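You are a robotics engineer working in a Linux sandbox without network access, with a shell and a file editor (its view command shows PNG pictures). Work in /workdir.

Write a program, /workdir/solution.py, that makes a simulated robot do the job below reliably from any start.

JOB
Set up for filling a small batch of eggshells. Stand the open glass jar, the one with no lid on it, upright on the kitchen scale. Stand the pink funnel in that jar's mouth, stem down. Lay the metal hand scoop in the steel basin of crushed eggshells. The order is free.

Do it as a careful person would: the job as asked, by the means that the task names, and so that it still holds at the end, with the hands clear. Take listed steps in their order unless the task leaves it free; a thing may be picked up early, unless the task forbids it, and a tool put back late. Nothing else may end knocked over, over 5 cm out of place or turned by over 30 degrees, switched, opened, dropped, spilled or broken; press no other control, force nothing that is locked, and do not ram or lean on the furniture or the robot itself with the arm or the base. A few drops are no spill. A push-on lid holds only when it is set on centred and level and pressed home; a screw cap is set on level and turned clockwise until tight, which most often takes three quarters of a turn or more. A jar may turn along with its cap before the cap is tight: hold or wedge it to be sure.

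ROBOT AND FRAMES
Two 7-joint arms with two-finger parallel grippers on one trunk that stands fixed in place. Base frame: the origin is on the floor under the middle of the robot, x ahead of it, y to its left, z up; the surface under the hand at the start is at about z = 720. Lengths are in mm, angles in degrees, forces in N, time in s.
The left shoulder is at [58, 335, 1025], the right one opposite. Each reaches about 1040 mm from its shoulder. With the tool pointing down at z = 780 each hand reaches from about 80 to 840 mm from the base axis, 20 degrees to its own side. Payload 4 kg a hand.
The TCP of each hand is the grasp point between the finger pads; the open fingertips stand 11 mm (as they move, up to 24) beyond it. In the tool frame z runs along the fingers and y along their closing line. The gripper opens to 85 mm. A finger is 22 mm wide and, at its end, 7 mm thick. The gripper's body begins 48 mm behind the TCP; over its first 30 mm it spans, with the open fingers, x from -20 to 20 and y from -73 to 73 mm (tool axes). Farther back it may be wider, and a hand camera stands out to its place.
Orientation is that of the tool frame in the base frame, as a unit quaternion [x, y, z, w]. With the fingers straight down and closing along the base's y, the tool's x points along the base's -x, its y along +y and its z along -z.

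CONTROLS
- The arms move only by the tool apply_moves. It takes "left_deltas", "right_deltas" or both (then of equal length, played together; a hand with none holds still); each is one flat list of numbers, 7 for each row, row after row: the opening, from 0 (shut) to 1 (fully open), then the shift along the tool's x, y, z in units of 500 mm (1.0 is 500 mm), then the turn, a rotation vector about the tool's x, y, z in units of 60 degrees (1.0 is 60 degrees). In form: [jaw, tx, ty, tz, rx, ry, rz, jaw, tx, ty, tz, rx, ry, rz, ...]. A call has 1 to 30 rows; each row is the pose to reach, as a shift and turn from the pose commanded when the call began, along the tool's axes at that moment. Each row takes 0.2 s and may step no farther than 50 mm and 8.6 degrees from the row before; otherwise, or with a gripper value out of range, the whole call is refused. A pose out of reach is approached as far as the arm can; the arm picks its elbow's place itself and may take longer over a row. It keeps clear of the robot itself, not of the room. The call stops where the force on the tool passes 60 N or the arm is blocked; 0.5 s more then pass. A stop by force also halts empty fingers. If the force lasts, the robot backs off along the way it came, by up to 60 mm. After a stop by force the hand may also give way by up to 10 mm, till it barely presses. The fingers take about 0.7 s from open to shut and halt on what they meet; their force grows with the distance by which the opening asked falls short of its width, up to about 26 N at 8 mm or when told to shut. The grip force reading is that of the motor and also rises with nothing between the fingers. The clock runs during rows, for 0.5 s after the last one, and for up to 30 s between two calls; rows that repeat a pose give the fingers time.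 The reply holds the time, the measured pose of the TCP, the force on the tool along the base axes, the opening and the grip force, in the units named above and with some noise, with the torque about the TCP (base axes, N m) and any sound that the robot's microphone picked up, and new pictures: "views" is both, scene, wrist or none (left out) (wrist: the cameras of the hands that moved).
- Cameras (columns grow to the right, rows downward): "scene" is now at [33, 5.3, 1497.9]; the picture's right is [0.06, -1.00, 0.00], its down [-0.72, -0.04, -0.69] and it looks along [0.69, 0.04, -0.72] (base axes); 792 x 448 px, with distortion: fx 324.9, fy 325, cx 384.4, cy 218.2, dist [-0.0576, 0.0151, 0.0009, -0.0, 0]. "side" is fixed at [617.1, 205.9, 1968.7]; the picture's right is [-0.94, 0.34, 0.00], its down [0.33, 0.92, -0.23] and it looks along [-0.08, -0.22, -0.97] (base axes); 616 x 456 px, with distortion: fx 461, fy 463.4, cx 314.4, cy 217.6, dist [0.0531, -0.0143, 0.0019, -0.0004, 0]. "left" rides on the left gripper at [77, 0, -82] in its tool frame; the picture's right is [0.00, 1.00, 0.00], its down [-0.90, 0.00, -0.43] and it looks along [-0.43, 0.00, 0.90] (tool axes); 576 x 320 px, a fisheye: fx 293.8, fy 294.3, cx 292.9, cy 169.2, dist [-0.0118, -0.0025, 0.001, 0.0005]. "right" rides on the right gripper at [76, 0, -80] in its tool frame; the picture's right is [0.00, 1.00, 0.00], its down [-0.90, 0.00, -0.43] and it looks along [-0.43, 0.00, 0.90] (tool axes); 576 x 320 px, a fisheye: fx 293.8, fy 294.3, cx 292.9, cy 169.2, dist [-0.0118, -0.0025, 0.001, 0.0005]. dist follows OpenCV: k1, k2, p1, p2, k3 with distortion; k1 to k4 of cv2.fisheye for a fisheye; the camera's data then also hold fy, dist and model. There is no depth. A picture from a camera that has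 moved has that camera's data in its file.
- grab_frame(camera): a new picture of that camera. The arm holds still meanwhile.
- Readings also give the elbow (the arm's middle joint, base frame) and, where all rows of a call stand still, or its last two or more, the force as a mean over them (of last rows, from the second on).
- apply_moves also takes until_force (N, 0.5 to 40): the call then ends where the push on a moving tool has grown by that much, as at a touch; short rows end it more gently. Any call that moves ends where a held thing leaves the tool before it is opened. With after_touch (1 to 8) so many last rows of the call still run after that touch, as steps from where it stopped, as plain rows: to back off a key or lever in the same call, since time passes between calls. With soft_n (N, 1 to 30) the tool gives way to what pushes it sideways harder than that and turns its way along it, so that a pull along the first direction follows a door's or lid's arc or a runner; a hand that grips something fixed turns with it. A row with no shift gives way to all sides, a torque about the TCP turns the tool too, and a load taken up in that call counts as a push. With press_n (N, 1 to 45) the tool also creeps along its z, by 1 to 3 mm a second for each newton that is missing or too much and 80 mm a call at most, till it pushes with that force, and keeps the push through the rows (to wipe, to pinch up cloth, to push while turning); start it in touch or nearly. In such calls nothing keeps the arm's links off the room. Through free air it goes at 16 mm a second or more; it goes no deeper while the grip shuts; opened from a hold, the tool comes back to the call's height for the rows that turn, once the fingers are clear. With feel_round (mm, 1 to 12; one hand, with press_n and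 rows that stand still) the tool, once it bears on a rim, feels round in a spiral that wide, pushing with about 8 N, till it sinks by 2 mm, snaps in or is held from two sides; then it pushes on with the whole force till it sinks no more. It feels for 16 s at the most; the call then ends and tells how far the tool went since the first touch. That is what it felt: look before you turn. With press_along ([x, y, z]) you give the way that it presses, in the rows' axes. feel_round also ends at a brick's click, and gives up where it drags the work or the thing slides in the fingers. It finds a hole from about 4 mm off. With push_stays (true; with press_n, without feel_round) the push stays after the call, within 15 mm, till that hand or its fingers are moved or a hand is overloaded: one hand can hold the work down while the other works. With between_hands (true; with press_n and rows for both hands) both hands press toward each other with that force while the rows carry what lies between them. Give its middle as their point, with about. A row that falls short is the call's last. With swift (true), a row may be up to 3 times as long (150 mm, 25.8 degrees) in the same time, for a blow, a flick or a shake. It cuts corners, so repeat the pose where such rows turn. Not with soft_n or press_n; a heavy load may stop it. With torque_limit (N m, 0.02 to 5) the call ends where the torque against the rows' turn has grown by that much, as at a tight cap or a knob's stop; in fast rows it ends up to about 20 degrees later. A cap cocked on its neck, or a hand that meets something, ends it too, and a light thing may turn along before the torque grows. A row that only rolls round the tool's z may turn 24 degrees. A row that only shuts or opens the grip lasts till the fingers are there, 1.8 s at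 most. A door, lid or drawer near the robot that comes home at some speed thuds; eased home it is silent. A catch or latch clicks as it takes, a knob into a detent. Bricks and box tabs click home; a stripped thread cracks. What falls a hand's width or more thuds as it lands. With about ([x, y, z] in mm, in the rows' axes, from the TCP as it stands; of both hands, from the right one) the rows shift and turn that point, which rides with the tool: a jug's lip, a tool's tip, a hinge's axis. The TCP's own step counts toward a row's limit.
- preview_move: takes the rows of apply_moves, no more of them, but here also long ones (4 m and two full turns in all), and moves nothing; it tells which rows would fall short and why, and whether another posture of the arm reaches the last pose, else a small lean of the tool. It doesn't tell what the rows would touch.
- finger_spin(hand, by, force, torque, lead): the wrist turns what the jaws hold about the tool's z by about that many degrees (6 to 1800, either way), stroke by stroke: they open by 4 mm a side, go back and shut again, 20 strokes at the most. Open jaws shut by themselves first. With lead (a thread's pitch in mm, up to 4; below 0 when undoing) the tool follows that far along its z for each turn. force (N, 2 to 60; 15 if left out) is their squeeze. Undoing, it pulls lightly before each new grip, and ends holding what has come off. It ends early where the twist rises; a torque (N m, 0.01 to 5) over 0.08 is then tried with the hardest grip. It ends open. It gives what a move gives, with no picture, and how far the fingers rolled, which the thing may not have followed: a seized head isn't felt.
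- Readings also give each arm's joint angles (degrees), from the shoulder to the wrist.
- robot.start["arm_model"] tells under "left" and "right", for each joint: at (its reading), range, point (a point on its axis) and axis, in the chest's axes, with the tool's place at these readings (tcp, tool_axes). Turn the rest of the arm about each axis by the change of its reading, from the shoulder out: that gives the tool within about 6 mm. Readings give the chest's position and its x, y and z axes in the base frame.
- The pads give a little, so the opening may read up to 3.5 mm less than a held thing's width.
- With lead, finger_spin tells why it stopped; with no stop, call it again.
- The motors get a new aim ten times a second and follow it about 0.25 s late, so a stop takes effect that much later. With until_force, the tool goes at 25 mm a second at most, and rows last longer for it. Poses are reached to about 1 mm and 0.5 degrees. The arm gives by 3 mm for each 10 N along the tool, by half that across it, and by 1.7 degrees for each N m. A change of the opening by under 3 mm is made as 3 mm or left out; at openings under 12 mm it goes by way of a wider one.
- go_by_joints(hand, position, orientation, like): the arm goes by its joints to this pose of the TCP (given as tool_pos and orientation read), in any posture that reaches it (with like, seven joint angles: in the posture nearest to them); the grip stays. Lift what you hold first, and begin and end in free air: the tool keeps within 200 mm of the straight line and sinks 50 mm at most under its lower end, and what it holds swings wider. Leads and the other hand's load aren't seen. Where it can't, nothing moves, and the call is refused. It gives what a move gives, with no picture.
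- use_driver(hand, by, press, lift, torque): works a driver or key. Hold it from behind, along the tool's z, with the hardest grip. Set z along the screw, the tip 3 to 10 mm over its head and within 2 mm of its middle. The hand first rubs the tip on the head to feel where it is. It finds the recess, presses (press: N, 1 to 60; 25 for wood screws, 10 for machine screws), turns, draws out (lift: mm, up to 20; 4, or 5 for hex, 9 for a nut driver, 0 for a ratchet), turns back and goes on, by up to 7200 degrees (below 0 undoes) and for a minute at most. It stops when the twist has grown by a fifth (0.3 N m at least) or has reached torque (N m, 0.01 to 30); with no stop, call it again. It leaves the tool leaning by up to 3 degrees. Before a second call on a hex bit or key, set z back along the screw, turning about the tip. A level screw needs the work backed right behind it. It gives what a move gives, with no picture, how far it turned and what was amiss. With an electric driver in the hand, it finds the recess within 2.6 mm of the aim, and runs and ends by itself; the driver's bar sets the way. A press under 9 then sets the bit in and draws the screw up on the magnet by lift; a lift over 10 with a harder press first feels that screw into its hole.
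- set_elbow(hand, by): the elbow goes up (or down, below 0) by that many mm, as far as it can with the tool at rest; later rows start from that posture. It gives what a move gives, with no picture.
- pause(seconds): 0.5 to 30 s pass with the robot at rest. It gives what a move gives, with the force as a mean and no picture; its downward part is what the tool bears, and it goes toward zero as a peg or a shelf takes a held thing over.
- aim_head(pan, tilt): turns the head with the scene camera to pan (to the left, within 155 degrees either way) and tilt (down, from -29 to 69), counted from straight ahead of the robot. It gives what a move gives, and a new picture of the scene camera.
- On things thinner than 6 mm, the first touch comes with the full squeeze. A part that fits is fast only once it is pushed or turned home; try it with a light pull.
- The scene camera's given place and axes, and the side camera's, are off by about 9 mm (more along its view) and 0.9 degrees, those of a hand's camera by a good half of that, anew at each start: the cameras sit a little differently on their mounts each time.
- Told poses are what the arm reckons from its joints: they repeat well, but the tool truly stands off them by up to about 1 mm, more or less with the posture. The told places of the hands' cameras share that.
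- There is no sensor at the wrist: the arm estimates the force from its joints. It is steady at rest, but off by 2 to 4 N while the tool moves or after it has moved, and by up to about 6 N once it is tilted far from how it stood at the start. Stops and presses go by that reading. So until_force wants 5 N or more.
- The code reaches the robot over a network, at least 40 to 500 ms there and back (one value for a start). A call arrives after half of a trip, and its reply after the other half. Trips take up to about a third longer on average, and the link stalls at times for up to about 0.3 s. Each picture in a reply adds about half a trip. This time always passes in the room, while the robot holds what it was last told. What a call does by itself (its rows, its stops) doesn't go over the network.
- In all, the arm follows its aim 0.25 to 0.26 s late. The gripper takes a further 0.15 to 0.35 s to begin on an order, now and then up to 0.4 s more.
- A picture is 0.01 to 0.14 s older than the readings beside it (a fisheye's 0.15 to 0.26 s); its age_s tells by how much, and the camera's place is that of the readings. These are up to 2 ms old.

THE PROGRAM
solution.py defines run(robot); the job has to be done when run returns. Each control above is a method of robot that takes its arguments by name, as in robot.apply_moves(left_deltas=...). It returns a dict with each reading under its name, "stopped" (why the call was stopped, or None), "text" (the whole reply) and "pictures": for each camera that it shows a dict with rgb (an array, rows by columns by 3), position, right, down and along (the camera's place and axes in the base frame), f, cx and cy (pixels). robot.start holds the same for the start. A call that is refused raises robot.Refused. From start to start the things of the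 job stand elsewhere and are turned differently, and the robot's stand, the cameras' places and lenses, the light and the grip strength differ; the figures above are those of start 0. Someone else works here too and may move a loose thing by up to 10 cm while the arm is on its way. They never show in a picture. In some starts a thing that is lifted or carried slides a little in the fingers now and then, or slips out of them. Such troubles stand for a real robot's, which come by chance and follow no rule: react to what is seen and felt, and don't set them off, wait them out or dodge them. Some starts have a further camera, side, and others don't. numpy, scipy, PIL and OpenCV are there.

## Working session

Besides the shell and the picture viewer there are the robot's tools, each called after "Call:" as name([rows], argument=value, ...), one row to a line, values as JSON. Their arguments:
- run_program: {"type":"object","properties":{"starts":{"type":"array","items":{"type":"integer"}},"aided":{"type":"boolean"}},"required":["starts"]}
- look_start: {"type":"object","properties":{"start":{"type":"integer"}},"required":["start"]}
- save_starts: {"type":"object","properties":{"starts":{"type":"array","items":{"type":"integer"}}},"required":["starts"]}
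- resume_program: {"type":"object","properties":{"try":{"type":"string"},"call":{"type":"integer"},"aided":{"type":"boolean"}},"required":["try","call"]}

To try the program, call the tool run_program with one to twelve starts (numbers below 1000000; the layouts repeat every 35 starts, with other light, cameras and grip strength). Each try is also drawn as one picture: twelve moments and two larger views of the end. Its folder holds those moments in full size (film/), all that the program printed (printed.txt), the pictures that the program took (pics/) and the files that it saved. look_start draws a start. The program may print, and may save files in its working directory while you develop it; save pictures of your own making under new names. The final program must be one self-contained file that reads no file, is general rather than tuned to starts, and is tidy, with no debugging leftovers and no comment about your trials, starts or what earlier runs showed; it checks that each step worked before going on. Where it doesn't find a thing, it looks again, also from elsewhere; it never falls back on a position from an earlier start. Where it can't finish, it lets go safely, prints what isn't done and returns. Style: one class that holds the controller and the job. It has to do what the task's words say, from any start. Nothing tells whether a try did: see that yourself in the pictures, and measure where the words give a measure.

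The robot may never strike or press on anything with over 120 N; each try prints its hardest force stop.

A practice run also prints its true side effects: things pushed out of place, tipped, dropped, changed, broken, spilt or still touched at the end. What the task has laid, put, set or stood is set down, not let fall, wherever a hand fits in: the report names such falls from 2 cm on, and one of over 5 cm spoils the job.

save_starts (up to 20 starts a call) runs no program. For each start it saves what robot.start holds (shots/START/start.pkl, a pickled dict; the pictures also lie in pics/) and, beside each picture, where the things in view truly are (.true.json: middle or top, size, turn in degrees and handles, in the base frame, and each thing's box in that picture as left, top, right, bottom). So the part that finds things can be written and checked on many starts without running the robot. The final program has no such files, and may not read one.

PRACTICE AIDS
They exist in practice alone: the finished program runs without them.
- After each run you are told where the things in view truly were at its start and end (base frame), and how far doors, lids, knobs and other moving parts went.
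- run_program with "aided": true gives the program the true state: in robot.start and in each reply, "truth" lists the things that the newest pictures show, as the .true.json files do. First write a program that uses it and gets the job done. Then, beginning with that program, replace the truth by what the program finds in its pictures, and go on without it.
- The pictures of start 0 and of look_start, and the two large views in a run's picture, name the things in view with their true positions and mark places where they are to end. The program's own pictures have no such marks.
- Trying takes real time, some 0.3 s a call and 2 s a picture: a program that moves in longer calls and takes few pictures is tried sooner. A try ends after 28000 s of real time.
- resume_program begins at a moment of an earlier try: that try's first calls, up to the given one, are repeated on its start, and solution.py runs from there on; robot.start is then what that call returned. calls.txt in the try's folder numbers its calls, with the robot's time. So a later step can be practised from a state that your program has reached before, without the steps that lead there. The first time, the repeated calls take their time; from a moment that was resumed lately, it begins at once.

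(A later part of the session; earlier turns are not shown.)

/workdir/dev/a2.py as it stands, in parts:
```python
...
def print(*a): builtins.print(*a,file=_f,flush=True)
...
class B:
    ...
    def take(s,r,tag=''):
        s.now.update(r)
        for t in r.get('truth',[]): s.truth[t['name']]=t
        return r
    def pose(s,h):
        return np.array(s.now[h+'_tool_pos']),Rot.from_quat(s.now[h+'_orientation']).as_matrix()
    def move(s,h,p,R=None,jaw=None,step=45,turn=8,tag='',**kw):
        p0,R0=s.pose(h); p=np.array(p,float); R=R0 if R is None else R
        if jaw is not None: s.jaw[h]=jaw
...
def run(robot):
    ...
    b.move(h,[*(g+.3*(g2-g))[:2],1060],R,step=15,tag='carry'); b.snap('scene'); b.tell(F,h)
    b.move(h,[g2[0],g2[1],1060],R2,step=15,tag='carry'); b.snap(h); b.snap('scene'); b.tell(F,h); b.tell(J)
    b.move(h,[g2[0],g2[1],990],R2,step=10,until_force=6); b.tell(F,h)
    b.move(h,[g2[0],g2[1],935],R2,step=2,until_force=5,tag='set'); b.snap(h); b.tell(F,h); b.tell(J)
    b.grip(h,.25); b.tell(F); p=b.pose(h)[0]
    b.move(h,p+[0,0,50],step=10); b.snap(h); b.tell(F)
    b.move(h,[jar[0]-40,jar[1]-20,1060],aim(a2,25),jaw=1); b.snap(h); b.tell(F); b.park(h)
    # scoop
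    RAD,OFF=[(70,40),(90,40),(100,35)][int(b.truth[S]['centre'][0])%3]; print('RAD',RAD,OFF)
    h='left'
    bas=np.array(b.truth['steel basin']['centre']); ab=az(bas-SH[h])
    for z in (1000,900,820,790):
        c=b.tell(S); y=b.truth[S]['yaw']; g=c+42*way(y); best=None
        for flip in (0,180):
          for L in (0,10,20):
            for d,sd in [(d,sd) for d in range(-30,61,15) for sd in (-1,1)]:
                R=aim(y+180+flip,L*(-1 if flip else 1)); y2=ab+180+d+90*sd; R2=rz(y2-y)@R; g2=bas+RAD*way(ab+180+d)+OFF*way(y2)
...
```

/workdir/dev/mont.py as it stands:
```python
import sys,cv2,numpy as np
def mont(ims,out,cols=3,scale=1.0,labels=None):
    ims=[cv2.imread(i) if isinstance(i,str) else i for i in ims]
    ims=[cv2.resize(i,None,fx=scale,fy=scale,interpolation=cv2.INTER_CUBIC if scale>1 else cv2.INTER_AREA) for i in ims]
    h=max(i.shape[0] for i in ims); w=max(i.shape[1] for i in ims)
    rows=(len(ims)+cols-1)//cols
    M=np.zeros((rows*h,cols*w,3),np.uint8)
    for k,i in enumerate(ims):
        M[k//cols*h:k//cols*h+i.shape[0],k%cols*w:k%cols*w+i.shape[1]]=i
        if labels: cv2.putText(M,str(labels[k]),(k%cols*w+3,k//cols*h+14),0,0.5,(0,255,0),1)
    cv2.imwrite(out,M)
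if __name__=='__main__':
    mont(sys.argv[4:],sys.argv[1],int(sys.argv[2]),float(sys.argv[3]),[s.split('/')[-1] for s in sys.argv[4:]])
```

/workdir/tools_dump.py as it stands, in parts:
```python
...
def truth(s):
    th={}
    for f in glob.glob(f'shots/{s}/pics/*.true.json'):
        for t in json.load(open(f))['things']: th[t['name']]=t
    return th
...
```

Call:
run_program(starts=[4,5,6,7,8,10,12,13], aided=true)

```text
start 4: the program ran to its end; ended at 120 s after 77 calls; force stops 0; side effects: none; picture: runs/007_start4/film.png
truly, at the start (base frame, mm): strained jar middle [363.0, -262.0, 799.0], turned -140.0 degrees; kitchen scale pan top [548.0, -50.0, 738.0], turned -90.0 degrees; funnel middle [460.0, 158.0, 834.0], turned -90.0 degrees; hand scoop middle [434.0, 512.0, 741.0], turned 79.0 degrees; steel basin middle [750.0, 250.0, 773.0], turned -90.0 degrees; measuring jug middle [475.0, 170.0, 792.0], turned 0.0 degrees; white bottle cap middle [781.0, 543.0, 1099.0], turned -46.0 degrees; kitchen scale tare button middle [444.0, -105.0, 739.0], slid to -0.0 (shut 0.0, open 2.0); kitchen scale middle [530.0, -50.0, 729.0], turned -90.0 degrees
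truly, at the end (base frame, mm): strained jar middle [546.0, -53.0, 817.0], turned -110.0 degrees; kitchen scale pan top [548.0, -50.0, 738.0], turned -90.0 degrees; funnel middle [540.0, -65.0, 888.0], turned -113.0 degrees; hand scoop middle [642.0, 260.0, 835.0], turned 79.0 degrees; steel basin middle [750.0, 250.0, 773.0], turned -90.0 degrees; lid middle [370.0, -410.0, 727.0], turned -90.0 degrees; measuring jug middle [475.0, 169.0, 792.0], turned -1.0 degrees
truly, parts that move: kitchen scale tare button slides from 0 (shut) to 2 (open) mm: -0 at the start, -0 to -0 on the way, -0 at the end

start 5: the program ran to its end; ended at 128 s after 77 calls; force stops 0; side effects: none; picture: runs/007_start5/film.png
truly, at the start (base frame, mm): strained jar middle [383.0, -97.0, 799.0], turned -61.0 degrees; kitchen scale pan top [598.0, -100.0, 738.0], turned -90.0 degrees; funnel middle [510.0, 108.0, 834.0], turned -90.0 degrees; hand scoop middle [468.0, 476.0, 741.0], turned -177.0 degrees; steel basin middle [800.0, 200.0, 773.0], turned -90.0 degrees; measuring jug middle [525.0, 120.0, 792.0], turned 0.0 degrees; white bottle cap middle [831.0, 493.0, 1099.0], turned -46.0 degrees
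truly, at the end (base frame, mm): strained jar middle [598.0, -99.0, 817.0], turned -74.0 degrees; kitchen scale pan top [598.0, -100.0, 738.0], turned -90.0 degrees; funnel middle [591.0, -111.0, 888.0], turned -112.0 degrees; hand scoop middle [729.0, 231.0, 840.0], turned -111.0 degrees; steel basin middle [800.0, 200.0, 773.0], turned -90.0 degrees; lid middle [420.0, -460.0, 727.0], turned -90.0 degrees
truly, parts that move: kitchen scale tare button slides from 0 (shut) to 2 (open) mm: -0 at the start, -0 to -0 on the way, -0 at the end

start 6: the program ran to its end; ended at 118 s after 79 calls; force stops 0; side effects: none; picture: runs/007_start6/film.png
truly, at the start (base frame, mm): strained jar middle [617.0, -360.0, 799.0], turned 7.0 degrees; kitchen scale pan top [598.0, -100.0, 738.0], turned -90.0 degrees; funnel middle [510.0, 108.0, 834.0], turned -90.0 degrees; hand scoop middle [365.0, 433.0, 741.0], turned 108.0 degrees; steel basin middle [800.0, 200.0, 773.0], turned -90.0 degrees; measuring jug middle [525.0, 120.0, 792.0], turned 0.0 degrees
truly, at the end (base frame, mm): strained jar middle [598.0, -101.0, 817.0], turned 33.0 degrees; kitchen scale pan top [598.0, -100.0, 738.0], turned -90.0 degrees; funnel middle [592.0, -112.0, 888.0], turned -112.0 degrees; hand scoop middle [694.0, 223.0, 835.0], turned -102.0 degrees; steel basin middle [800.0, 200.0, 773.0], turned -90.0 degrees; lid middle [420.0, -460.0, 727.0], turned -90.0 degrees
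truly, parts that move: kitchen scale tare button slides from 0 (shut) to 2 (open) mm: -0 at the start, -0 to -0 on the way, -0 at the end

start 7: the program ran to its end; ended at 124 s after 78 calls; force stops 0; side effects: none; picture: runs/007_start7/film.png
truly, at the start (base frame, mm): strained jar middle [549.0, -522.0, 799.0], turned -153.0 degrees; kitchen scale pan top [548.0, -150.0, 738.0], turned -90.0 degrees; funnel middle [460.0, 58.0, 834.0], turned -90.0 degrees; hand scoop middle [359.0, 325.0, 741.0], turned 123.0 degrees; steel basin middle [750.0, 150.0, 773.0], turned -90.0 degrees; measuring jug middle [475.0, 70.0, 792.0], turned 0.0 degrees; kitchen scale tare button middle [444.0, -205.0, 739.0], slid to -0.0 (shut 0.0, open 2.0); kitchen scale middle [530.0, -150.0, 729.0], turned -90.0 degrees; blue canister cap middle [758.0, -74.0, 907.0], turned -87.0 degrees
truly, at the end (base frame, mm): strained jar middle [545.0, -152.0, 817.0], turned -117.0 degrees; kitchen scale pan top [548.0, -150.0, 738.0], turned -90.0 degrees; funnel middle [537.0, -164.0, 888.0], turned -115.0 degrees; hand scoop middle [643.0, 177.0, 834.0], turned 71.0 degrees; steel basin middle [750.0, 150.0, 773.0], turned -90.0 degrees; lid middle [370.0, -510.0, 727.0], turned -90.0 degrees; white bottle cap middle [781.0, 443.0, 1099.0], turned -46.0 degrees
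truly, parts that move: kitchen scale tare button slides from 0 (shut) to 2 (open) mm: -0 at the start, -0 to -0 on the way, -0 at the end

start 8: the program ran to its end; ended at 146 s after 77 calls; force stops 0; side effects: none; picture: runs/007_start8/film.png
truly, at the start (base frame, mm): strained jar middle [493.0, -224.0, 799.0], turned 180.0 degrees; kitchen scale pan top [648.0, -50.0, 738.0], turned -90.0 degrees; funnel middle [560.0, 158.0, 834.0], turned -90.0 degrees; hand scoop middle [586.0, 585.0, 741.0], turned 113.0 degrees; steel basin middle [850.0, 250.0, 773.0], turned -90.0 degrees; measuring jug middle [575.0, 170.0, 792.0], turned 0.0 degrees
truly, at the end (base frame, mm): strained jar middle [647.0, -50.0, 817.0], turned -169.0 degrees; kitchen scale pan top [648.0, -50.0, 738.0], turned -90.0 degrees; funnel middle [641.0, -63.0, 888.0], turned -108.0 degrees; hand scoop middle [766.0, 309.0, 834.0], turned -124.0 degrees; steel basin middle [850.0, 250.0, 773.0], turned -90.0 degrees; lid middle [470.0, -410.0, 727.0], turned -90.0 degrees
truly, parts that move: kitchen scale tare button slides from 0 (shut) to 2 (open) mm: -0 at the start, -0 to -0 on the way, -0 at the end

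start 10: the program ran to its end; ended at 153 s after 77 calls; force stops 0; side effects: none; picture: runs/007_start10/film.png
truly, at the start (base frame, mm): strained jar middle [388.0, -224.0, 799.0], turned 42.0 degrees; kitchen scale pan top [598.0, -150.0, 738.0], turned -90.0 degrees; funnel middle [510.0, 58.0, 834.0], turned -90.0 degrees; hand scoop middle [538.0, 374.0, 741.0], turned 95.0 degrees; steel basin middle [800.0, 150.0, 773.0], turned -90.0 degrees; measuring jug middle [525.0, 70.0, 792.0], turned 0.0 degrees
truly, at the end (base frame, mm): strained jar middle [597.0, -152.0, 817.0], turned 41.0 degrees; kitchen scale pan top [598.0, -150.0, 738.0], turned -90.0 degrees; funnel middle [591.0, -164.0, 888.0], turned -113.0 degrees; hand scoop middle [708.0, 195.0, 836.0], turned -113.0 degrees; steel basin middle [800.0, 150.0, 773.0], turned -90.0 degrees; lid middle [420.0, -510.0, 727.0], turned -90.0 degrees
truly, parts that move: kitchen scale tare button slides from 0 (shut) to 2 (open) mm: -0 at the start, -0 to -0 on the way, -0 at the end

start 12: the program ran to its end; ended at 118 s after 78 calls; force stops 0; side effects: none; picture: runs/007_start12/film.png
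truly, at the start (base frame, mm): strained jar middle [679.0, -372.0, 799.0], turned -101.0 degrees; kitchen scale pan top [648.0, -50.0, 738.0], turned -90.0 degrees; funnel middle [560.0, 158.0, 834.0], turned -90.0 degrees; hand scoop middle [500.0, 500.0, 741.0], turned 177.0 degrees; steel basin middle [850.0, 250.0, 773.0], turned -90.0 degrees; kitchen scale tare button middle [544.0, -105.0, 739.0], slid to -0.0 (shut 0.0, open 2.0); measuring jug middle [575.0, 170.0, 792.0], turned 0.0 degrees
truly, at the end (base frame, mm): strained jar middle [648.0, -48.0, 817.0], turned -71.0 degrees; kitchen scale pan top [648.0, -50.0, 738.0], turned -90.0 degrees; funnel middle [641.0, -61.0, 888.0], turned -110.0 degrees; hand scoop middle [740.0, 228.0, 838.0], turned 97.0 degrees; steel basin middle [850.0, 250.0, 773.0], turned -90.0 degrees; lid middle [470.0, -410.0, 727.0], turned -90.0 degrees
truly, parts that move: kitchen scale tare button slides from 0 (shut) to 2 (open) mm: -0 at the start, -0 to -0 on the way, -0 at the end

start 13: the program ran to its end; ended at 114 s after 78 calls; force stops 0; side effects: none; picture: runs/007_start13/film.png
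truly, at the start (base frame, mm): strained jar middle [619.0, -293.0, 799.0], turned 23.0 degrees; kitchen scale pan top [598.0, -100.0, 738.0], turned -90.0 degrees; funnel middle [510.0, 108.0, 834.0], turned -90.0 degrees; hand scoop middle [495.0, 365.0, 741.0], turned 135.0 degrees; steel basin middle [800.0, 200.0, 773.0], turned -90.0 degrees; measuring jug middle [525.0, 120.0, 792.0], turned 0.0 degrees; kitchen scale tare button middle [494.0, -155.0, 739.0], slid to -0.0 (shut 0.0, open 2.0); kitchen scale middle [580.0, -100.0, 729.0], turned -90.0 degrees; blue canister cap middle [808.0, -24.0, 907.0], turned -87.0 degrees
truly, at the end (base frame, mm): strained jar middle [597.0, -100.0, 817.0], turned 38.0 degrees; kitchen scale pan top [598.0, -100.0, 738.0], turned -90.0 degrees; funnel middle [591.0, -111.0, 888.0], turned -115.0 degrees; hand scoop middle [729.0, 231.0, 843.0], turned -111.0 degrees; steel basin middle [800.0, 200.0, 773.0], turned -90.0 degrees; lid middle [420.0, -460.0, 727.0], turned -90.0 degrees
truly, parts that move: kitchen scale tare button slides from 0 (shut) to 2 (open) mm: -0 at the start, -0 to -0 on the way, -0 at the end
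```

```bash
cd /workdir; for s in 4 5 6 7 8 10 12 13; do echo == $s; python3 - <<E
import re
L=open('runs/007_start$s/dbg.txt').read().splitlines()
print([l for l in L if l.startswith('RAD')], [l for l in L if l.startswith('(')][-1][:16])
for n in ('strained jar','funnel','hand scoop'):
    o=[]
    for l in L:
        m=re.match(r'\s+TRUTH '+n+r' \[(.*?)\] yaw (\S+) tilt (\S+) \[.*?\] ?(.*)',l)
        if m:
            x=(m[4].replace(' ','').replace('.',',') if m[4] else m[1].replace('.0','').replace(' ',''))+'t'+m[3]
            if not o or o[-1]!=x: o.append(x)
    print(' ',n[:6],*o)
E
done; python3 dev/mont.py v.png 4 0.8 $(for s in 4 5 6 7 8 10 12 13; do ls runs/007_start$s/pics/*_left.png | tail -1; done)
```

```text
== 4
['RAD 100 35'] (0, 0, 0, np.flo
  strain 363,-262,799t0 412,-288,799t0 430,-297,799t0 [-0,-0,78,]t0 [0,-0,79,]t0 [-0,-0,78,]t1 [-1,-1,78,]t0 547,-50,817t0 546,-53,817t0
  funnel 460,158,834t0 [9,-52,80,]t1 [9,-50,81,]t4 [9,-51,81,]t4 [9,-50,82,]t4 [10,-51,81,]t3 540,-65,888t3
  hand s 434,512,741t0 [41,-3,9,]t0 [42,-3,9,]t0 [41,-3,9,]t0 [42,-2,9,]t0 [42,-3,8,]t0 [42,-3,4,]t11 642,259,836t26 642,260,835t25
== 5
['RAD 70 40'] (0, 0, -15, np.f
  strain 383,-97,799t0 [-0,-1,78,]t0 [0,-0,78,]t0 [-0,0,78,]t0 [0,-1,79,]t0 598,-99,817t0 597,-99,817t0 598,-99,817t0
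  funnel 510,108,834t0 [8,-54,80,]t1 [8,-53,81,]t4 [8,-52,81,]t4 [7,-52,81,]t4 [8,-52,81,]t4 [7,-51,81,]t3 591,-111,888t3
  hand s 468,476,741t0 [41,-3,8,]t2 [41,-3,9,]t2 [41,-3,9,]t1 [40,-3,8,]t1 [41,-3,8,]t1 [41,-2,9,]t2 729,232,844t9 729,231,840t8
== 6
['RAD 100 35'] (180, 20, 0, np.
  strain 617,-360,799t0 [-13,-0,76,]t0 [-13,1,77,]t1 [-12,2,77,]t1 [-13,1,77,]t1 599,-101,817t0 598,-101,817t0
  funnel 510,108,834t0 [8,-56,79,]t1 [7,-53,81,]t4 [8,-53,81,]t3 [7,-53,82,]t4 [8,-55,81,]t2 592,-112,888t2
  hand s 365,433,741t0 [-36,3,23,]t4 [-36,3,22,]t4 [-36,3,23,]t4 [-37,3,19,]t9 695,223,836t12 694,224,836t13 694,223,835t12
== 7
['RAD 100 35'] (0, 0, 0, np.flo
  strain 549,-522,799t0 551,-427,799t0 [-4,0,79,]t0 [-3,1,79,]t1 [-3,0,79,]t0 548,-151,817t0 545,-152,817t0
  funnel 460,58,834t0 [9,-53,80,]t2 [9,-52,81,]t4 [9,-51,80,]t4 [9,-51,82,]t4 [9,-51,81,]t4 [9,-52,82,]t3 537,-164,888t3
  hand s 359,325,741t0 [43,-2,9,]t3 [42,-3,9,]t3 [42,-2,10,]t3 [42,-3,9,]t3 [41,-3,9,]t3 [42,-3,9,]t3 [42,-2,3,]t11 644,176,836t24 643,177,836t24 643,177,834t23
== 8
['RAD 90 40'] (0, 20, -30, np.
  strain 493,-224,799t0 [-1,-0,78,]t0 [1,-0,79,]t1 [1,0,79,]t1 [-0,-0,79,]t0 649,-50,817t0 647,-50,817t0
  funnel 560,158,834t0 [8,-54,80,]t2 [8,-53,81,]t4 [8,-53,81,]t3 [7,-52,82,]t4 [8,-53,81,]t4 [8,-53,81,]t3 641,-63,888t3
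  hand s 586,585,741t0 [37,-3,23,]t2 [36,-2,23,]t2 [37,-3,23,]t1 [36,-3,23,]t1 [36,-2,22,]t1 [36,-2,24,]t1 [36,-3,22,]t3 768,309,838t10 768,309,837t11 766,309,834t11
== 10
['RAD 90 40'] (0, 0, -15, np.f
  strain 388,-224,799t0 [-1,1,78,]t0 [0,1,79,]t0 [1,1,79,]t1 [-0,1,79,]t0 599,-151,817t0 597,-152,817t0
  funnel 510,58,834t0 [9,-55,81,]t1 [9,-52,84,]t4 [9,-52,83,]t4 [9,-53,83,]t4 [9,-53,84,]t4 [9,-54,82,]t2 591,-164,888t3
  hand s 538,374,741t0 [42,-3,8,]t2 [41,-3,9,]t2 [41,-2,9,]t2 [40,-2,8,]t2 709,197,839t16 708,195,836t13
== 12
['RAD 100 35'] (0, 0, 15, np.fl
  strain 679,-372,799t0 [-23,-1,76,]t0 [-22,-1,76,]t2 [-23,-1,77,]t2 [-22,-1,77,]t1 649,-48,817t0 648,-49,817t0 648,-48,817t0
  funnel 560,158,834t0 [8,-53,80,]t2 [9,-53,80,]t4 [9,-52,81,]t4 [9,-52,80,]t3 641,-61,888t3
  hand s 500,500,741t0 [43,-2,7,]t1 [42,-3,8,]t2 [43,-3,8,]t2 [43,-3,8,]t1 [43,-2,9,]t2 [44,-2,8,]t2 [44,-1,3,]t6 740,228,838t32 740,228,838t31
== 13
['RAD 70 40'] (0, 0, -15, np.f
  strain 619,-293,799t0 [-13,-0,77,]t0 [-14,-2,78,]t1 [-13,-1,77,]t1 [-14,-0,80,]t1 [-13,-0,81,]t1 599,-99,817t0 597,-100,817t0
  funnel 510,108,834t0 [8,-55,79,]t1 [9,-52,81,]t4 [8,-52,82,]t4 [8,-53,81,]t2 591,-111,888t2
  hand s 495,365,741t0 [42,-2,8,]t1 [43,-2,9,]t1 [43,-3,9,]t1 [42,-3,9,]t1 [43,-2,9,]t1 [43,-3,9,]t1 [43,-2,4,]t5 729,231,843t10
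```

View /workdir/v.png

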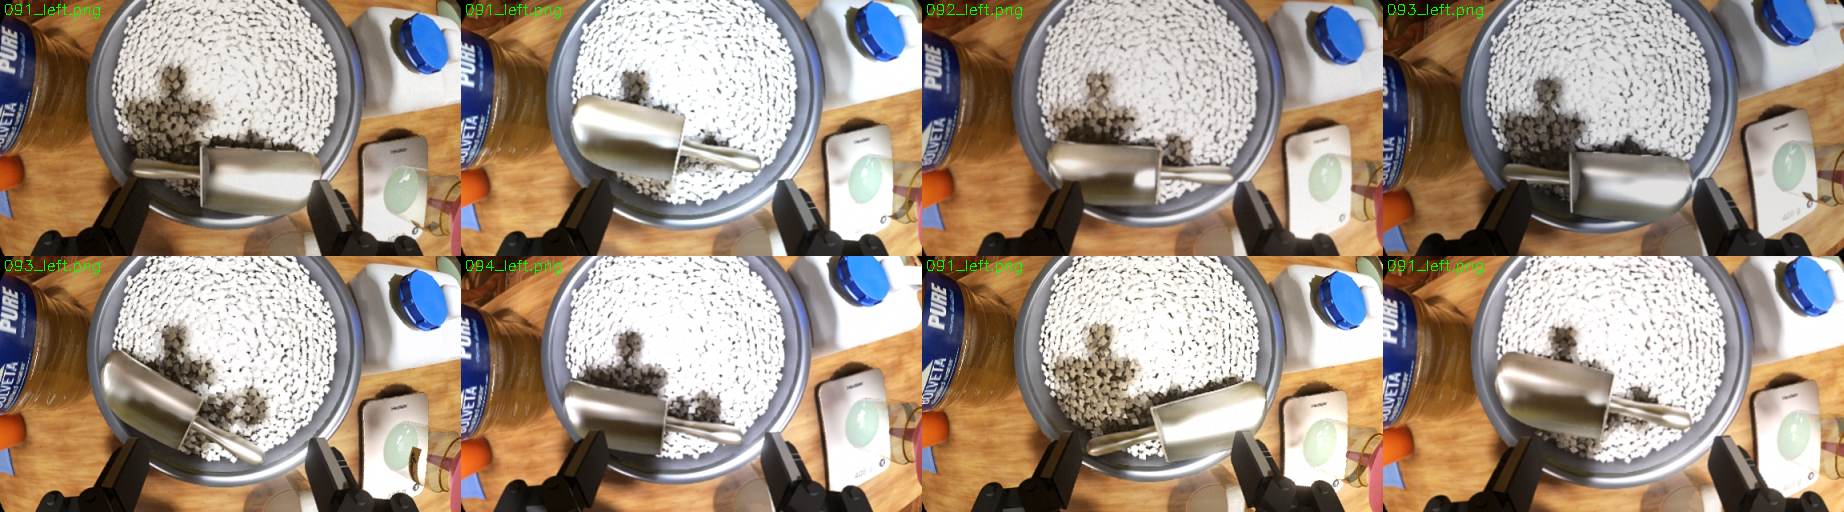

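```bash
cd /workdir; python3 - <<'E'
s=open('dev/a2.py').read()
s=s.replace("[(70,40),(90,40),(100,35)][int(b.truth[S]['centre'][0])%3]","(76,48)")
s=s.replace("        for t in r.get('truth',[]): s.truth[t['name']]=t\n","""        for t in r.get('truth',[]): s.truth[t['name']]=t
        if r.get('pictures'):
            s.__dict__.setdefault('log',[]).append(({c:{k:v for k,v in p.items() if k!='rgb'} for c,p in r['pictures'].items()},dict(s.truth),{k:v for k,v in s.now.items() if k not in('pictures','truth')})); pickle.dump(s.log,open('log.pkl','wb'))
        extra=[l for l in r.get('text','').splitlines() if not l.startswith(('left_','right_','time','chest','head','taken','stopped in','left joints','right joints'))]
        if extra: print('TEXT',extra)
""")
open('dev/a2.py','w').write(s)
E
cat > dev/sum.py <<'E'
import re,sys
for d in sys.argv[1:]:
    L=open(d+'/dbg.txt').read().splitlines(); print('==',d,[l for l in L if l.startswith('TEXT')])
    for n in ('strained jar','funnel','hand scoop'):
        o=[];last=None
        for l in L:
            m=re.match(r'\s+TRUTH '+n+r' \[(.*?)\] yaw (\S+) tilt (\S+) \[.*?\] ?(.*)',l)
            if m:
                v=[int(float(x)) for x in re.findall(r'-?\d+\.?\d*',m[4] or m[1])]+[int(m[3])]
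                if last is None or max(abs(a-b) for a,b in zip(v,last))>3: o.append(','.join(map(str,v))); last=v
        print(' ',n[:6],*o)
E
cp dev/a2.py solution.py
```

```text
(no output)
```

Call:
run_program(starts=[14,15,16,17,18,19,20,21,24,25,27,29], aided=true)

```text
start 14: the program ran to its end; ended at 147 s after 77 calls; force stops 0; side effects: none; picture: runs/008_start14/film.png
truly, at the start (base frame, mm): strained jar middle [414.0, -295.0, 799.0], turned 167.0 degrees; kitchen scale pan top [648.0, -50.0, 738.0], turned -90.0 degrees; funnel middle [560.0, 158.0, 834.0], turned -90.0 degrees; hand scoop middle [589.0, 586.0, 741.0], turned -171.0 degrees; steel basin middle [850.0, 250.0, 773.0], turned -90.0 degrees; measuring jug middle [575.0, 170.0, 792.0], turned 0.0 degrees; kitchen scale tare button middle [544.0, -105.0, 739.0], slid to -0.0 (shut 0.0, open 2.0)
truly, at the end (base frame, mm): strained jar middle [646.0, -53.0, 817.0], turned -171.0 degrees; kitchen scale pan top [648.0, -50.0, 738.0], turned -90.0 degrees; funnel middle [640.0, -65.0, 888.0], turned -110.0 degrees; hand scoop middle [773.0, 200.0, 841.0], turned 121.0 degrees; steel basin middle [850.0, 250.0, 773.0], turned -90.0 degrees; lid middle [470.0, -410.0, 727.0], turned -90.0 degrees
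truly, parts that move: kitchen scale tare button slides from 0 (shut) to 2 (open) mm: -0 at the start, -0 to -0 on the way, -0 at the end

start 15: the program ran to its end; ended at 140 s after 78 calls; force stops 0; side effects: none; picture: runs/008_start15/film.png
truly, at the start (base frame, mm): strained jar middle [318.0, -202.0, 799.0], turned 109.0 degrees; kitchen scale pan top [548.0, -50.0, 738.0], turned -90.0 degrees; funnel middle [460.0, 158.0, 834.0], turned -90.0 degrees; hand scoop middle [369.0, 470.0, 741.0], turned -100.0 degrees; steel basin middle [750.0, 250.0, 773.0], turned -90.0 degrees; measuring jug middle [475.0, 170.0, 792.0], turned 0.0 degrees; kitchen scale tare button middle [444.0, -105.0, 739.0], slid to -0.0 (shut 0.0, open 2.0)
truly, at the end (base frame, mm): strained jar middle [547.0, -51.0, 817.0], turned 124.0 degrees; kitchen scale pan top [548.0, -50.0, 738.0], turned -90.0 degrees; funnel middle [540.0, -64.0, 889.0], turned -112.0 degrees; hand scoop middle [667.0, 269.0, 840.0], turned 77.0 degrees; steel basin middle [750.0, 250.0, 773.0], turned -90.0 degrees; lid middle [370.0, -410.0, 727.0], turned -90.0 degrees; measuring jug middle [475.0, 169.0, 792.0], turned 0.0 degrees
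truly, parts that move: kitchen scale tare button slides from 0 (shut) to 2 (open) mm: -0 at the start, -0 to -0 on the way, -0 at the end

start 16: the program ran to its end; ended at 131 s after 77 calls; force stops 0; side effects: none; picture: runs/008_start16/film.png
truly, at the start (base frame, mm): strained jar middle [406.0, -292.0, 799.0], turned -65.0 degrees; kitchen scale pan top [598.0, -100.0, 738.0], turned -90.0 degrees; funnel middle [510.0, 108.0, 834.0], turned -90.0 degrees; hand scoop middle [426.0, 249.0, 741.0], turned -176.0 degrees; steel basin middle [800.0, 200.0, 773.0], turned -90.0 degrees; measuring jug middle [525.0, 120.0, 792.0], turned 0.0 degrees
truly, at the end (base frame, mm): strained jar middle [596.0, -102.0, 817.0], turned -49.0 degrees; kitchen scale pan top [598.0, -100.0, 738.0], turned -90.0 degrees; funnel middle [589.0, -114.0, 888.0], turned -112.0 degrees; hand scoop middle [718.0, 226.0, 839.0], turned 73.0 degrees; steel basin middle [800.0, 200.0, 773.0], turned -90.0 degrees; lid middle [420.0, -460.0, 727.0], turned -90.0 degrees
truly, parts that move: kitchen scale tare button slides from 0 (shut) to 2 (open) mm: -0 at the start, -0 to -0 on the way, -0 at the end

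start 17: the program ran to its end; ended at 112 s after 78 calls; force stops 0; side effects: none; picture: runs/008_start17/film.png
truly, at the start (base frame, mm): strained jar middle [684.0, -307.0, 799.0], turned -46.0 degrees; kitchen scale pan top [648.0, -100.0, 738.0], turned -90.0 degrees; funnel middle [560.0, 108.0, 834.0], turned -90.0 degrees; hand scoop middle [440.0, 473.0, 741.0], turned -133.0 degrees; steel basin middle [850.0, 200.0, 773.0], turned -90.0 degrees; kitchen scale tare button middle [544.0, -155.0, 739.0], slid to -0.0 (shut 0.0, open 2.0); measuring jug middle [575.0, 120.0, 792.0], turned 0.0 degrees
truly, at the end (base frame, mm): strained jar middle [649.0, -100.0, 817.0], turned -26.0 degrees; kitchen scale pan top [648.0, -100.0, 738.0], turned -90.0 degrees; funnel middle [642.0, -112.0, 888.0], turned -111.0 degrees; hand scoop middle [780.0, 246.0, 843.0], turned -121.0 degrees; steel basin middle [850.0, 200.0, 773.0], turned -90.0 degrees; lid middle [470.0, -460.0, 727.0], turned -90.0 degrees
truly, parts that move: kitchen scale tare button slides from 0 (shut) to 2 (open) mm: -0 at the start, -0 to -0 on the way, -0 at the end

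start 18: the program ran to its end; ended at 148 s after 77 calls; force stops 0; side effects: none; picture: runs/008_start18/film.png
truly, at the start (base frame, mm): strained jar middle [490.0, -335.0, 799.0], turned 14.0 degrees; kitchen scale pan top [548.0, -100.0, 738.0], turned -90.0 degrees; funnel middle [460.0, 108.0, 834.0], turned -90.0 degrees; hand scoop middle [373.0, 409.0, 741.0], turned 101.0 degrees; steel basin middle [750.0, 200.0, 773.0], turned -90.0 degrees; measuring jug middle [475.0, 120.0, 792.0], turned 0.0 degrees; kitchen scale tare button middle [444.0, -155.0, 739.0], slid to -0.0 (shut 0.0, open 2.0); blue canister cap middle [758.0, -24.0, 907.0], turned -87.0 degrees; kitchen scale middle [530.0, -100.0, 729.0], turned -90.0 degrees
truly, at the end (base frame, mm): strained jar middle [547.0, -101.0, 817.0], turned 40.0 degrees; kitchen scale pan top [548.0, -100.0, 738.0], turned -90.0 degrees; funnel middle [541.0, -112.0, 888.0], turned -114.0 degrees; hand scoop middle [666.0, 226.0, 841.0], turned 72.0 degrees; steel basin middle [750.0, 200.0, 773.0], turned -90.0 degrees; lid middle [370.0, -460.0, 727.0], turned -90.0 degrees
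truly, parts that move: kitchen scale tare button slides from 0 (shut) to 2 (open) mm: -0 at the start, -0 to -0 on the way, -0 at the end

start 19: the program ran to its end; ended at 120 s after 79 calls; force stops 0; side effects: none; picture: runs/008_start19/film.png
truly, at the start (base frame, mm): strained jar middle [658.0, -371.0, 799.0], turned -16.0 degrees; kitchen scale pan top [548.0, -100.0, 738.0], turned -90.0 degrees; funnel middle [460.0, 108.0, 834.0], turned -90.0 degrees; hand scoop middle [339.0, 332.0, 741.0], turned -146.0 degrees; steel basin middle [750.0, 200.0, 773.0], turned -90.0 degrees; measuring jug middle [475.0, 120.0, 792.0], turned 0.0 degrees; kitchen scale tare button middle [444.0, -155.0, 739.0], slid to -0.0 (shut 0.0, open 2.0); blue canister cap middle [758.0, -24.0, 907.0], turned -87.0 degrees; kitchen scale middle [530.0, -100.0, 729.0], turned -90.0 degrees
truly, at the end (base frame, mm): strained jar middle [547.0, -102.0, 817.0], turned 12.0 degrees; kitchen scale pan top [548.0, -100.0, 738.0], turned -90.0 degrees; funnel middle [541.0, -114.0, 888.0], turned -115.0 degrees; hand scoop middle [369.0, 294.0, 741.0], turned 175.0 degrees; steel basin middle [750.0, 200.0, 773.0], turned -90.0 degrees; lid middle [370.0, -460.0, 727.0], turned -90.0 degrees
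truly, parts that move: kitchen scale tare button slides from 0 (shut) to 2 (open) mm: -0 at the start, -0 to -0 on the way, -0 at the end

start 20: the program ran to its end; ended at 131 s after 77 calls; force stops 0; side effects: none; picture: runs/008_start20/film.png
truly, at the start (base frame, mm): strained jar middle [366.0, -86.0, 799.0], turned 32.0 degrees; kitchen scale pan top [598.0, -100.0, 738.0], turned -90.0 degrees; funnel middle [510.0, 108.0, 834.0], turned -90.0 degrees; hand scoop middle [391.0, 309.0, 741.0], turned 128.0 degrees; steel basin middle [800.0, 200.0, 773.0], turned -90.0 degrees; kitchen scale tare button middle [494.0, -155.0, 739.0], slid to -0.0 (shut 0.0, open 2.0); measuring jug middle [525.0, 120.0, 792.0], turned 0.0 degrees; kitchen scale middle [580.0, -100.0, 729.0], turned -90.0 degrees; blue canister cap middle [808.0, -24.0, 907.0], turned -87.0 degrees; white bottle cap middle [831.0, 493.0, 1099.0], turned -46.0 degrees; plastic canister middle [812.0, -100.0, 819.0], turned -87.0 degrees
truly, at the end (base frame, mm): strained jar middle [596.0, -102.0, 817.0], turned 17.0 degrees; kitchen scale pan top [598.0, -100.0, 738.0], turned -90.0 degrees; funnel middle [589.0, -114.0, 889.0], turned -112.0 degrees; hand scoop middle [711.0, 225.0, 842.0], turned 73.0 degrees; steel basin middle [800.0, 200.0, 773.0], turned -90.0 degrees; lid middle [420.0, -460.0, 727.0], turned -90.0 degrees
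truly, parts that move: kitchen scale tare button slides from 0 (shut) to 2 (open) mm: -0 at the start, -0 to -0 on the way, -0 at the end

start 21: the program ran to its end; ended at 146 s after 80 calls; force stops 0; side effects: none; picture: runs/008_start21/film.png
truly, at the start (base frame, mm): strained jar middle [720.0, -342.0, 799.0], turned -77.0 degrees; kitchen scale pan top [598.0, -150.0, 738.0], turned -90.0 degrees; funnel middle [510.0, 58.0, 834.0], turned -90.0 degrees; hand scoop middle [401.0, 416.0, 741.0], turned -121.0 degrees; steel basin middle [800.0, 150.0, 773.0], turned -90.0 degrees; measuring jug middle [525.0, 70.0, 792.0], turned 0.0 degrees
truly, at the end (base frame, mm): strained jar middle [598.0, -150.0, 817.0], turned -57.0 degrees; kitchen scale pan top [598.0, -150.0, 738.0], turned -90.0 degrees; funnel middle [592.0, -161.0, 888.0], turned -113.0 degrees; hand scoop middle [412.0, 342.0, 741.0], turned -122.0 degrees; steel basin middle [800.0, 150.0, 773.0], turned -90.0 degrees; lid middle [420.0, -510.0, 727.0], turned -90.0 degrees
truly, parts that move: kitchen scale tare button slides from 0 (shut) to 2 (open) mm: -0 at the start, -0 to -0 on the way, -0 at the end

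start 24: the program ran to its end; ended at 118 s after 78 calls; force stops 0; side effects: none; picture: runs/008_start24/film.png
truly, at the start (base frame, mm): strained jar middle [709.0, -256.0, 799.0], turned 142.0 degrees; kitchen scale pan top [548.0, -50.0, 738.0], turned -90.0 degrees; funnel middle [460.0, 158.0, 834.0], turned -90.0 degrees; hand scoop middle [370.0, 476.0, 741.0], turned 13.0 degrees; steel basin middle [750.0, 250.0, 773.0], turned -90.0 degrees; kitchen scale tare button middle [444.0, -105.0, 739.0], slid to -0.0 (shut 0.0, open 2.0); measuring jug middle [475.0, 170.0, 792.0], turned 0.0 degrees; kitchen scale middle [530.0, -50.0, 729.0], turned -90.0 degrees; blue canister cap middle [758.0, 26.0, 907.0], turned -87.0 degrees; plastic canister middle [762.0, -50.0, 819.0], turned -87.0 degrees
truly, at the end (base frame, mm): strained jar middle [550.0, -48.0, 817.0], turned 165.0 degrees; kitchen scale pan top [548.0, -50.0, 738.0], turned -90.0 degrees; funnel middle [543.0, -60.0, 888.0], turned -115.0 degrees; hand scoop middle [431.0, 518.0, 741.0], turned 12.0 degrees; steel basin middle [750.0, 250.0, 773.0], turned -90.0 degrees; lid middle [370.0, -410.0, 727.0], turned -90.0 degrees; measuring jug middle [475.0, 170.0, 792.0], turned 0.0 degrees
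truly, parts that move: kitchen scale tare button slides from 0 (shut) to 2 (open) mm: -0 at the start, -0 to -0 on the way, -0 at the end

start 25: the program ran to its end; ended at 116 s after 78 calls; force stops 0; side effects: none; picture: runs/008_start25/film.png
truly, at the start (base frame, mm): strained jar middle [760.0, -402.0, 799.0], turned 82.0 degrees; kitchen scale pan top [648.0, -100.0, 738.0], turned -90.0 degrees; funnel middle [560.0, 108.0, 834.0], turned -90.0 degrees; hand scoop middle [520.0, 346.0, 741.0], turned -174.0 degrees; steel basin middle [850.0, 200.0, 773.0], turned -90.0 degrees; measuring jug middle [575.0, 120.0, 792.0], turned 0.0 degrees; kitchen scale tare button middle [544.0, -155.0, 739.0], slid to -0.0 (shut 0.0, open 2.0)
truly, at the end (base frame, mm): strained jar middle [649.0, -97.0, 817.0], turned 110.0 degrees; kitchen scale pan top [648.0, -100.0, 738.0], turned -90.0 degrees; funnel middle [644.0, -108.0, 888.0], turned -110.0 degrees; hand scoop middle [779.0, 246.0, 843.0], turned -125.0 degrees; steel basin middle [850.0, 200.0, 773.0], turned -90.0 degrees; lid middle [470.0, -460.0, 727.0], turned -90.0 degrees
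truly, parts that move: kitchen scale tare button slides from 0 (shut) to 2 (open) mm: -0 at the start, -0 to -0 on the way, -0 at the end

start 27: the program ran to its end; ended at 144 s after 77 calls; force stops 0; side effects: none; picture: runs/008_start27/film.png
truly, at the start (base frame, mm): strained jar middle [526.0, -514.0, 799.0], turned 89.0 degrees; kitchen scale pan top [598.0, -100.0, 738.0], turned -90.0 degrees; funnel middle [510.0, 108.0, 834.0], turned -90.0 degrees; hand scoop middle [565.0, 514.0, 741.0], turned -37.0 degrees; steel basin middle [800.0, 200.0, 773.0], turned -90.0 degrees; kitchen scale tare button middle [494.0, -155.0, 739.0], slid to -0.0 (shut 0.0, open 2.0); measuring jug middle [525.0, 120.0, 792.0], turned 0.0 degrees
truly, at the end (base frame, mm): strained jar middle [596.0, -100.0, 817.0], turned 133.0 degrees; kitchen scale pan top [598.0, -100.0, 738.0], turned -90.0 degrees; funnel middle [590.0, -112.0, 888.0], turned -112.0 degrees; hand scoop middle [730.0, 247.0, 840.0], turned -121.0 degrees; steel basin middle [800.0, 200.0, 773.0], turned -90.0 degrees; lid middle [420.0, -460.0, 727.0], turned -90.0 degrees
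truly, parts that move: kitchen scale tare button slides from 0 (shut) to 2 (open) mm: -0 at the start, -0 to -0 on the way, -0 at the end

start 29: the program ran to its end; ended at 121 s after 78 calls; force stops 0; side effects: none; picture: runs/008_start29/film.png
truly, at the start (base frame, mm): strained jar middle [335.0, -194.0, 799.0], turned -164.0 degrees; kitchen scale pan top [548.0, -50.0, 738.0], turned -90.0 degrees; funnel middle [460.0, 158.0, 834.0], turned -90.0 degrees; hand scoop middle [352.0, 552.0, 741.0], turned -174.0 degrees; steel basin middle [750.0, 250.0, 773.0], turned -90.0 degrees; kitchen scale tare button middle [444.0, -105.0, 739.0], slid to -0.0 (shut 0.0, open 2.0); blue canister cap middle [758.0, 26.0, 907.0], turned -87.0 degrees; kitchen scale middle [530.0, -50.0, 729.0], turned -90.0 degrees; measuring jug middle [475.0, 170.0, 792.0], turned 0.0 degrees; plastic canister middle [762.0, -50.0, 819.0], turned -87.0 degrees
truly, at the end (base frame, mm): strained jar middle [550.0, -50.0, 817.0], turned -179.0 degrees; kitchen scale pan top [548.0, -50.0, 738.0], turned -90.0 degrees; funnel middle [545.0, -59.0, 887.0], turned -116.0 degrees; hand scoop middle [349.0, 556.0, 741.0], turned -174.0 degrees; steel basin middle [750.0, 250.0, 773.0], turned -90.0 degrees; lid middle [370.0, -410.0, 727.0], turned -90.0 degrees; measuring jug middle [475.0, 169.0, 792.0], turned -1.0 degrees
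truly, parts that move: kitchen scale tare button slides from 0 (shut) to 2 (open) mm: -0 at the start, -0 to -0 on the way, -0 at the end
```

```bash
cd /workdir; python3 dev/sum.py runs/008_*
```

```text
== runs/008_start14 []
  strain 414,-295,799,0 -1,0,79,0 648,-51,817,0
  funnel 560,158,834,0 9,-54,80,1 640,-65,888,3
  hand s 589,586,741,0 39,-3,16,3 40,-2,13,10 777,200,845,29 773,200,841,31
== runs/008_start15 []
  strain 318,-202,799,0 374,-246,799,0 0,0,78,0 548,-49,817,0
  funnel 460,158,834,0 9,-53,80,1 540,-64,889,4
  hand s 369,470,741,0 41,-3,8,1 42,-2,2,14 668,268,843,23
== runs/008_start16 []
  strain 406,-292,799,0 0,0,79,0 598,-101,817,0
  funnel 510,108,834,0 10,-55,80,1 589,-114,888,3
  hand s 426,249,741,0 42,-2,9,2 42,-2,3,12 719,225,842,21
== runs/008_start17 []
  strain 684,-307,799,0 -23,0,75,0 650,-100,817,0
  funnel 560,108,834,0 8,-54,79,2 642,-112,888,3
  hand s 440,473,741,0 41,-4,9,3 780,246,843,7
== runs/008_start18 []
  strain 490,-335,799,0 0,0,79,0 548,-100,817,0
  funnel 460,108,834,0 9,-54,80,2 541,-112,888,3
  hand s 373,409,741,0 -36,2,23,4 -37,2,19,8 666,224,844,23
== runs/008_start19 []
  strain 658,-371,799,0 -19,0,75,0 -20,0,79,0 549,-100,817,0
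  funnel 460,108,834,0 9,-53,79,1 541,-114,888,3
  hand s 339,332,741,0 41,-3,10,4 4,6,179,23 28,315,151,21 30,316,118,21 28,316,60,21 369,294,741,21
== runs/008_start20 []
  strain 366,-86,799,0 0,0,78,0 598,-100,817,0
  funnel 510,108,834,0 8,-54,81,2 589,-114,889,4
  hand s 391,309,741,0 42,-2,9,3 711,223,845,31
== runs/008_start21 []
  strain 720,-342,799,0 -28,0,72,0 -30,0,77,1 600,-149,817,0
  funnel 510,58,834,0 9,-53,80,1 592,-161,888,3
  hand s 401,416,741,0 435,342,741,5 -17,29,4,45 -16,47,38,1 -15,48,180,0 -12,134,178,0 -43,346,150,0 -46,347,120,0 -43,347,59,0 412,342,741,0
== runs/008_start24 []
  strain 709,-256,799,0 -27,-1,74,1 550,-47,817,0
  funnel 460,158,834,0 8,-54,80,1 8,-50,82,4 543,-60,888,2
  hand s 370,476,741,0 404,492,741,0 432,507,741,0 -6,-19,27,0 -3,-19,39,0 21,-19,179,0 129,-124,159,0 202,-274,118,0 198,-273,84,0 186,-274,29,0 431,518,741,0
== runs/008_start25 []
  strain 760,-402,799,0 -31,-1,72,0 650,-97,817,0
  funnel 560,108,834,0 8,-54,79,1 644,-108,888,1
  hand s 520,346,741,0 43,-3,8,2 42,-3,0,10 779,245,843,9
== runs/008_start27 []
  strain 526,-514,799,0 -4,0,79,0 598,-99,817,0
  funnel 510,108,834,0 9,-54,80,2 590,-112,888,3
  hand s 565,514,741,0 42,-3,9,2 731,247,843,8
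== runs/008_start29 []
  strain 335,-194,799,0 355,-129,799,0 358,-119,799,0 1,0,77,0 550,-50,817,0
  funnel 460,158,834,0 9,-52,80,1 7,-49,88,4 6,-50,92,4 6,-57,86,2 545,-59,887,2
  hand s 352,552,741,0 42,-2,9,3 39,-4,39,1 40,-4,180,0 -114,141,179,0 -208,359,148,0 -204,362,119,0 -208,359,60,0 349,556,741,0
```

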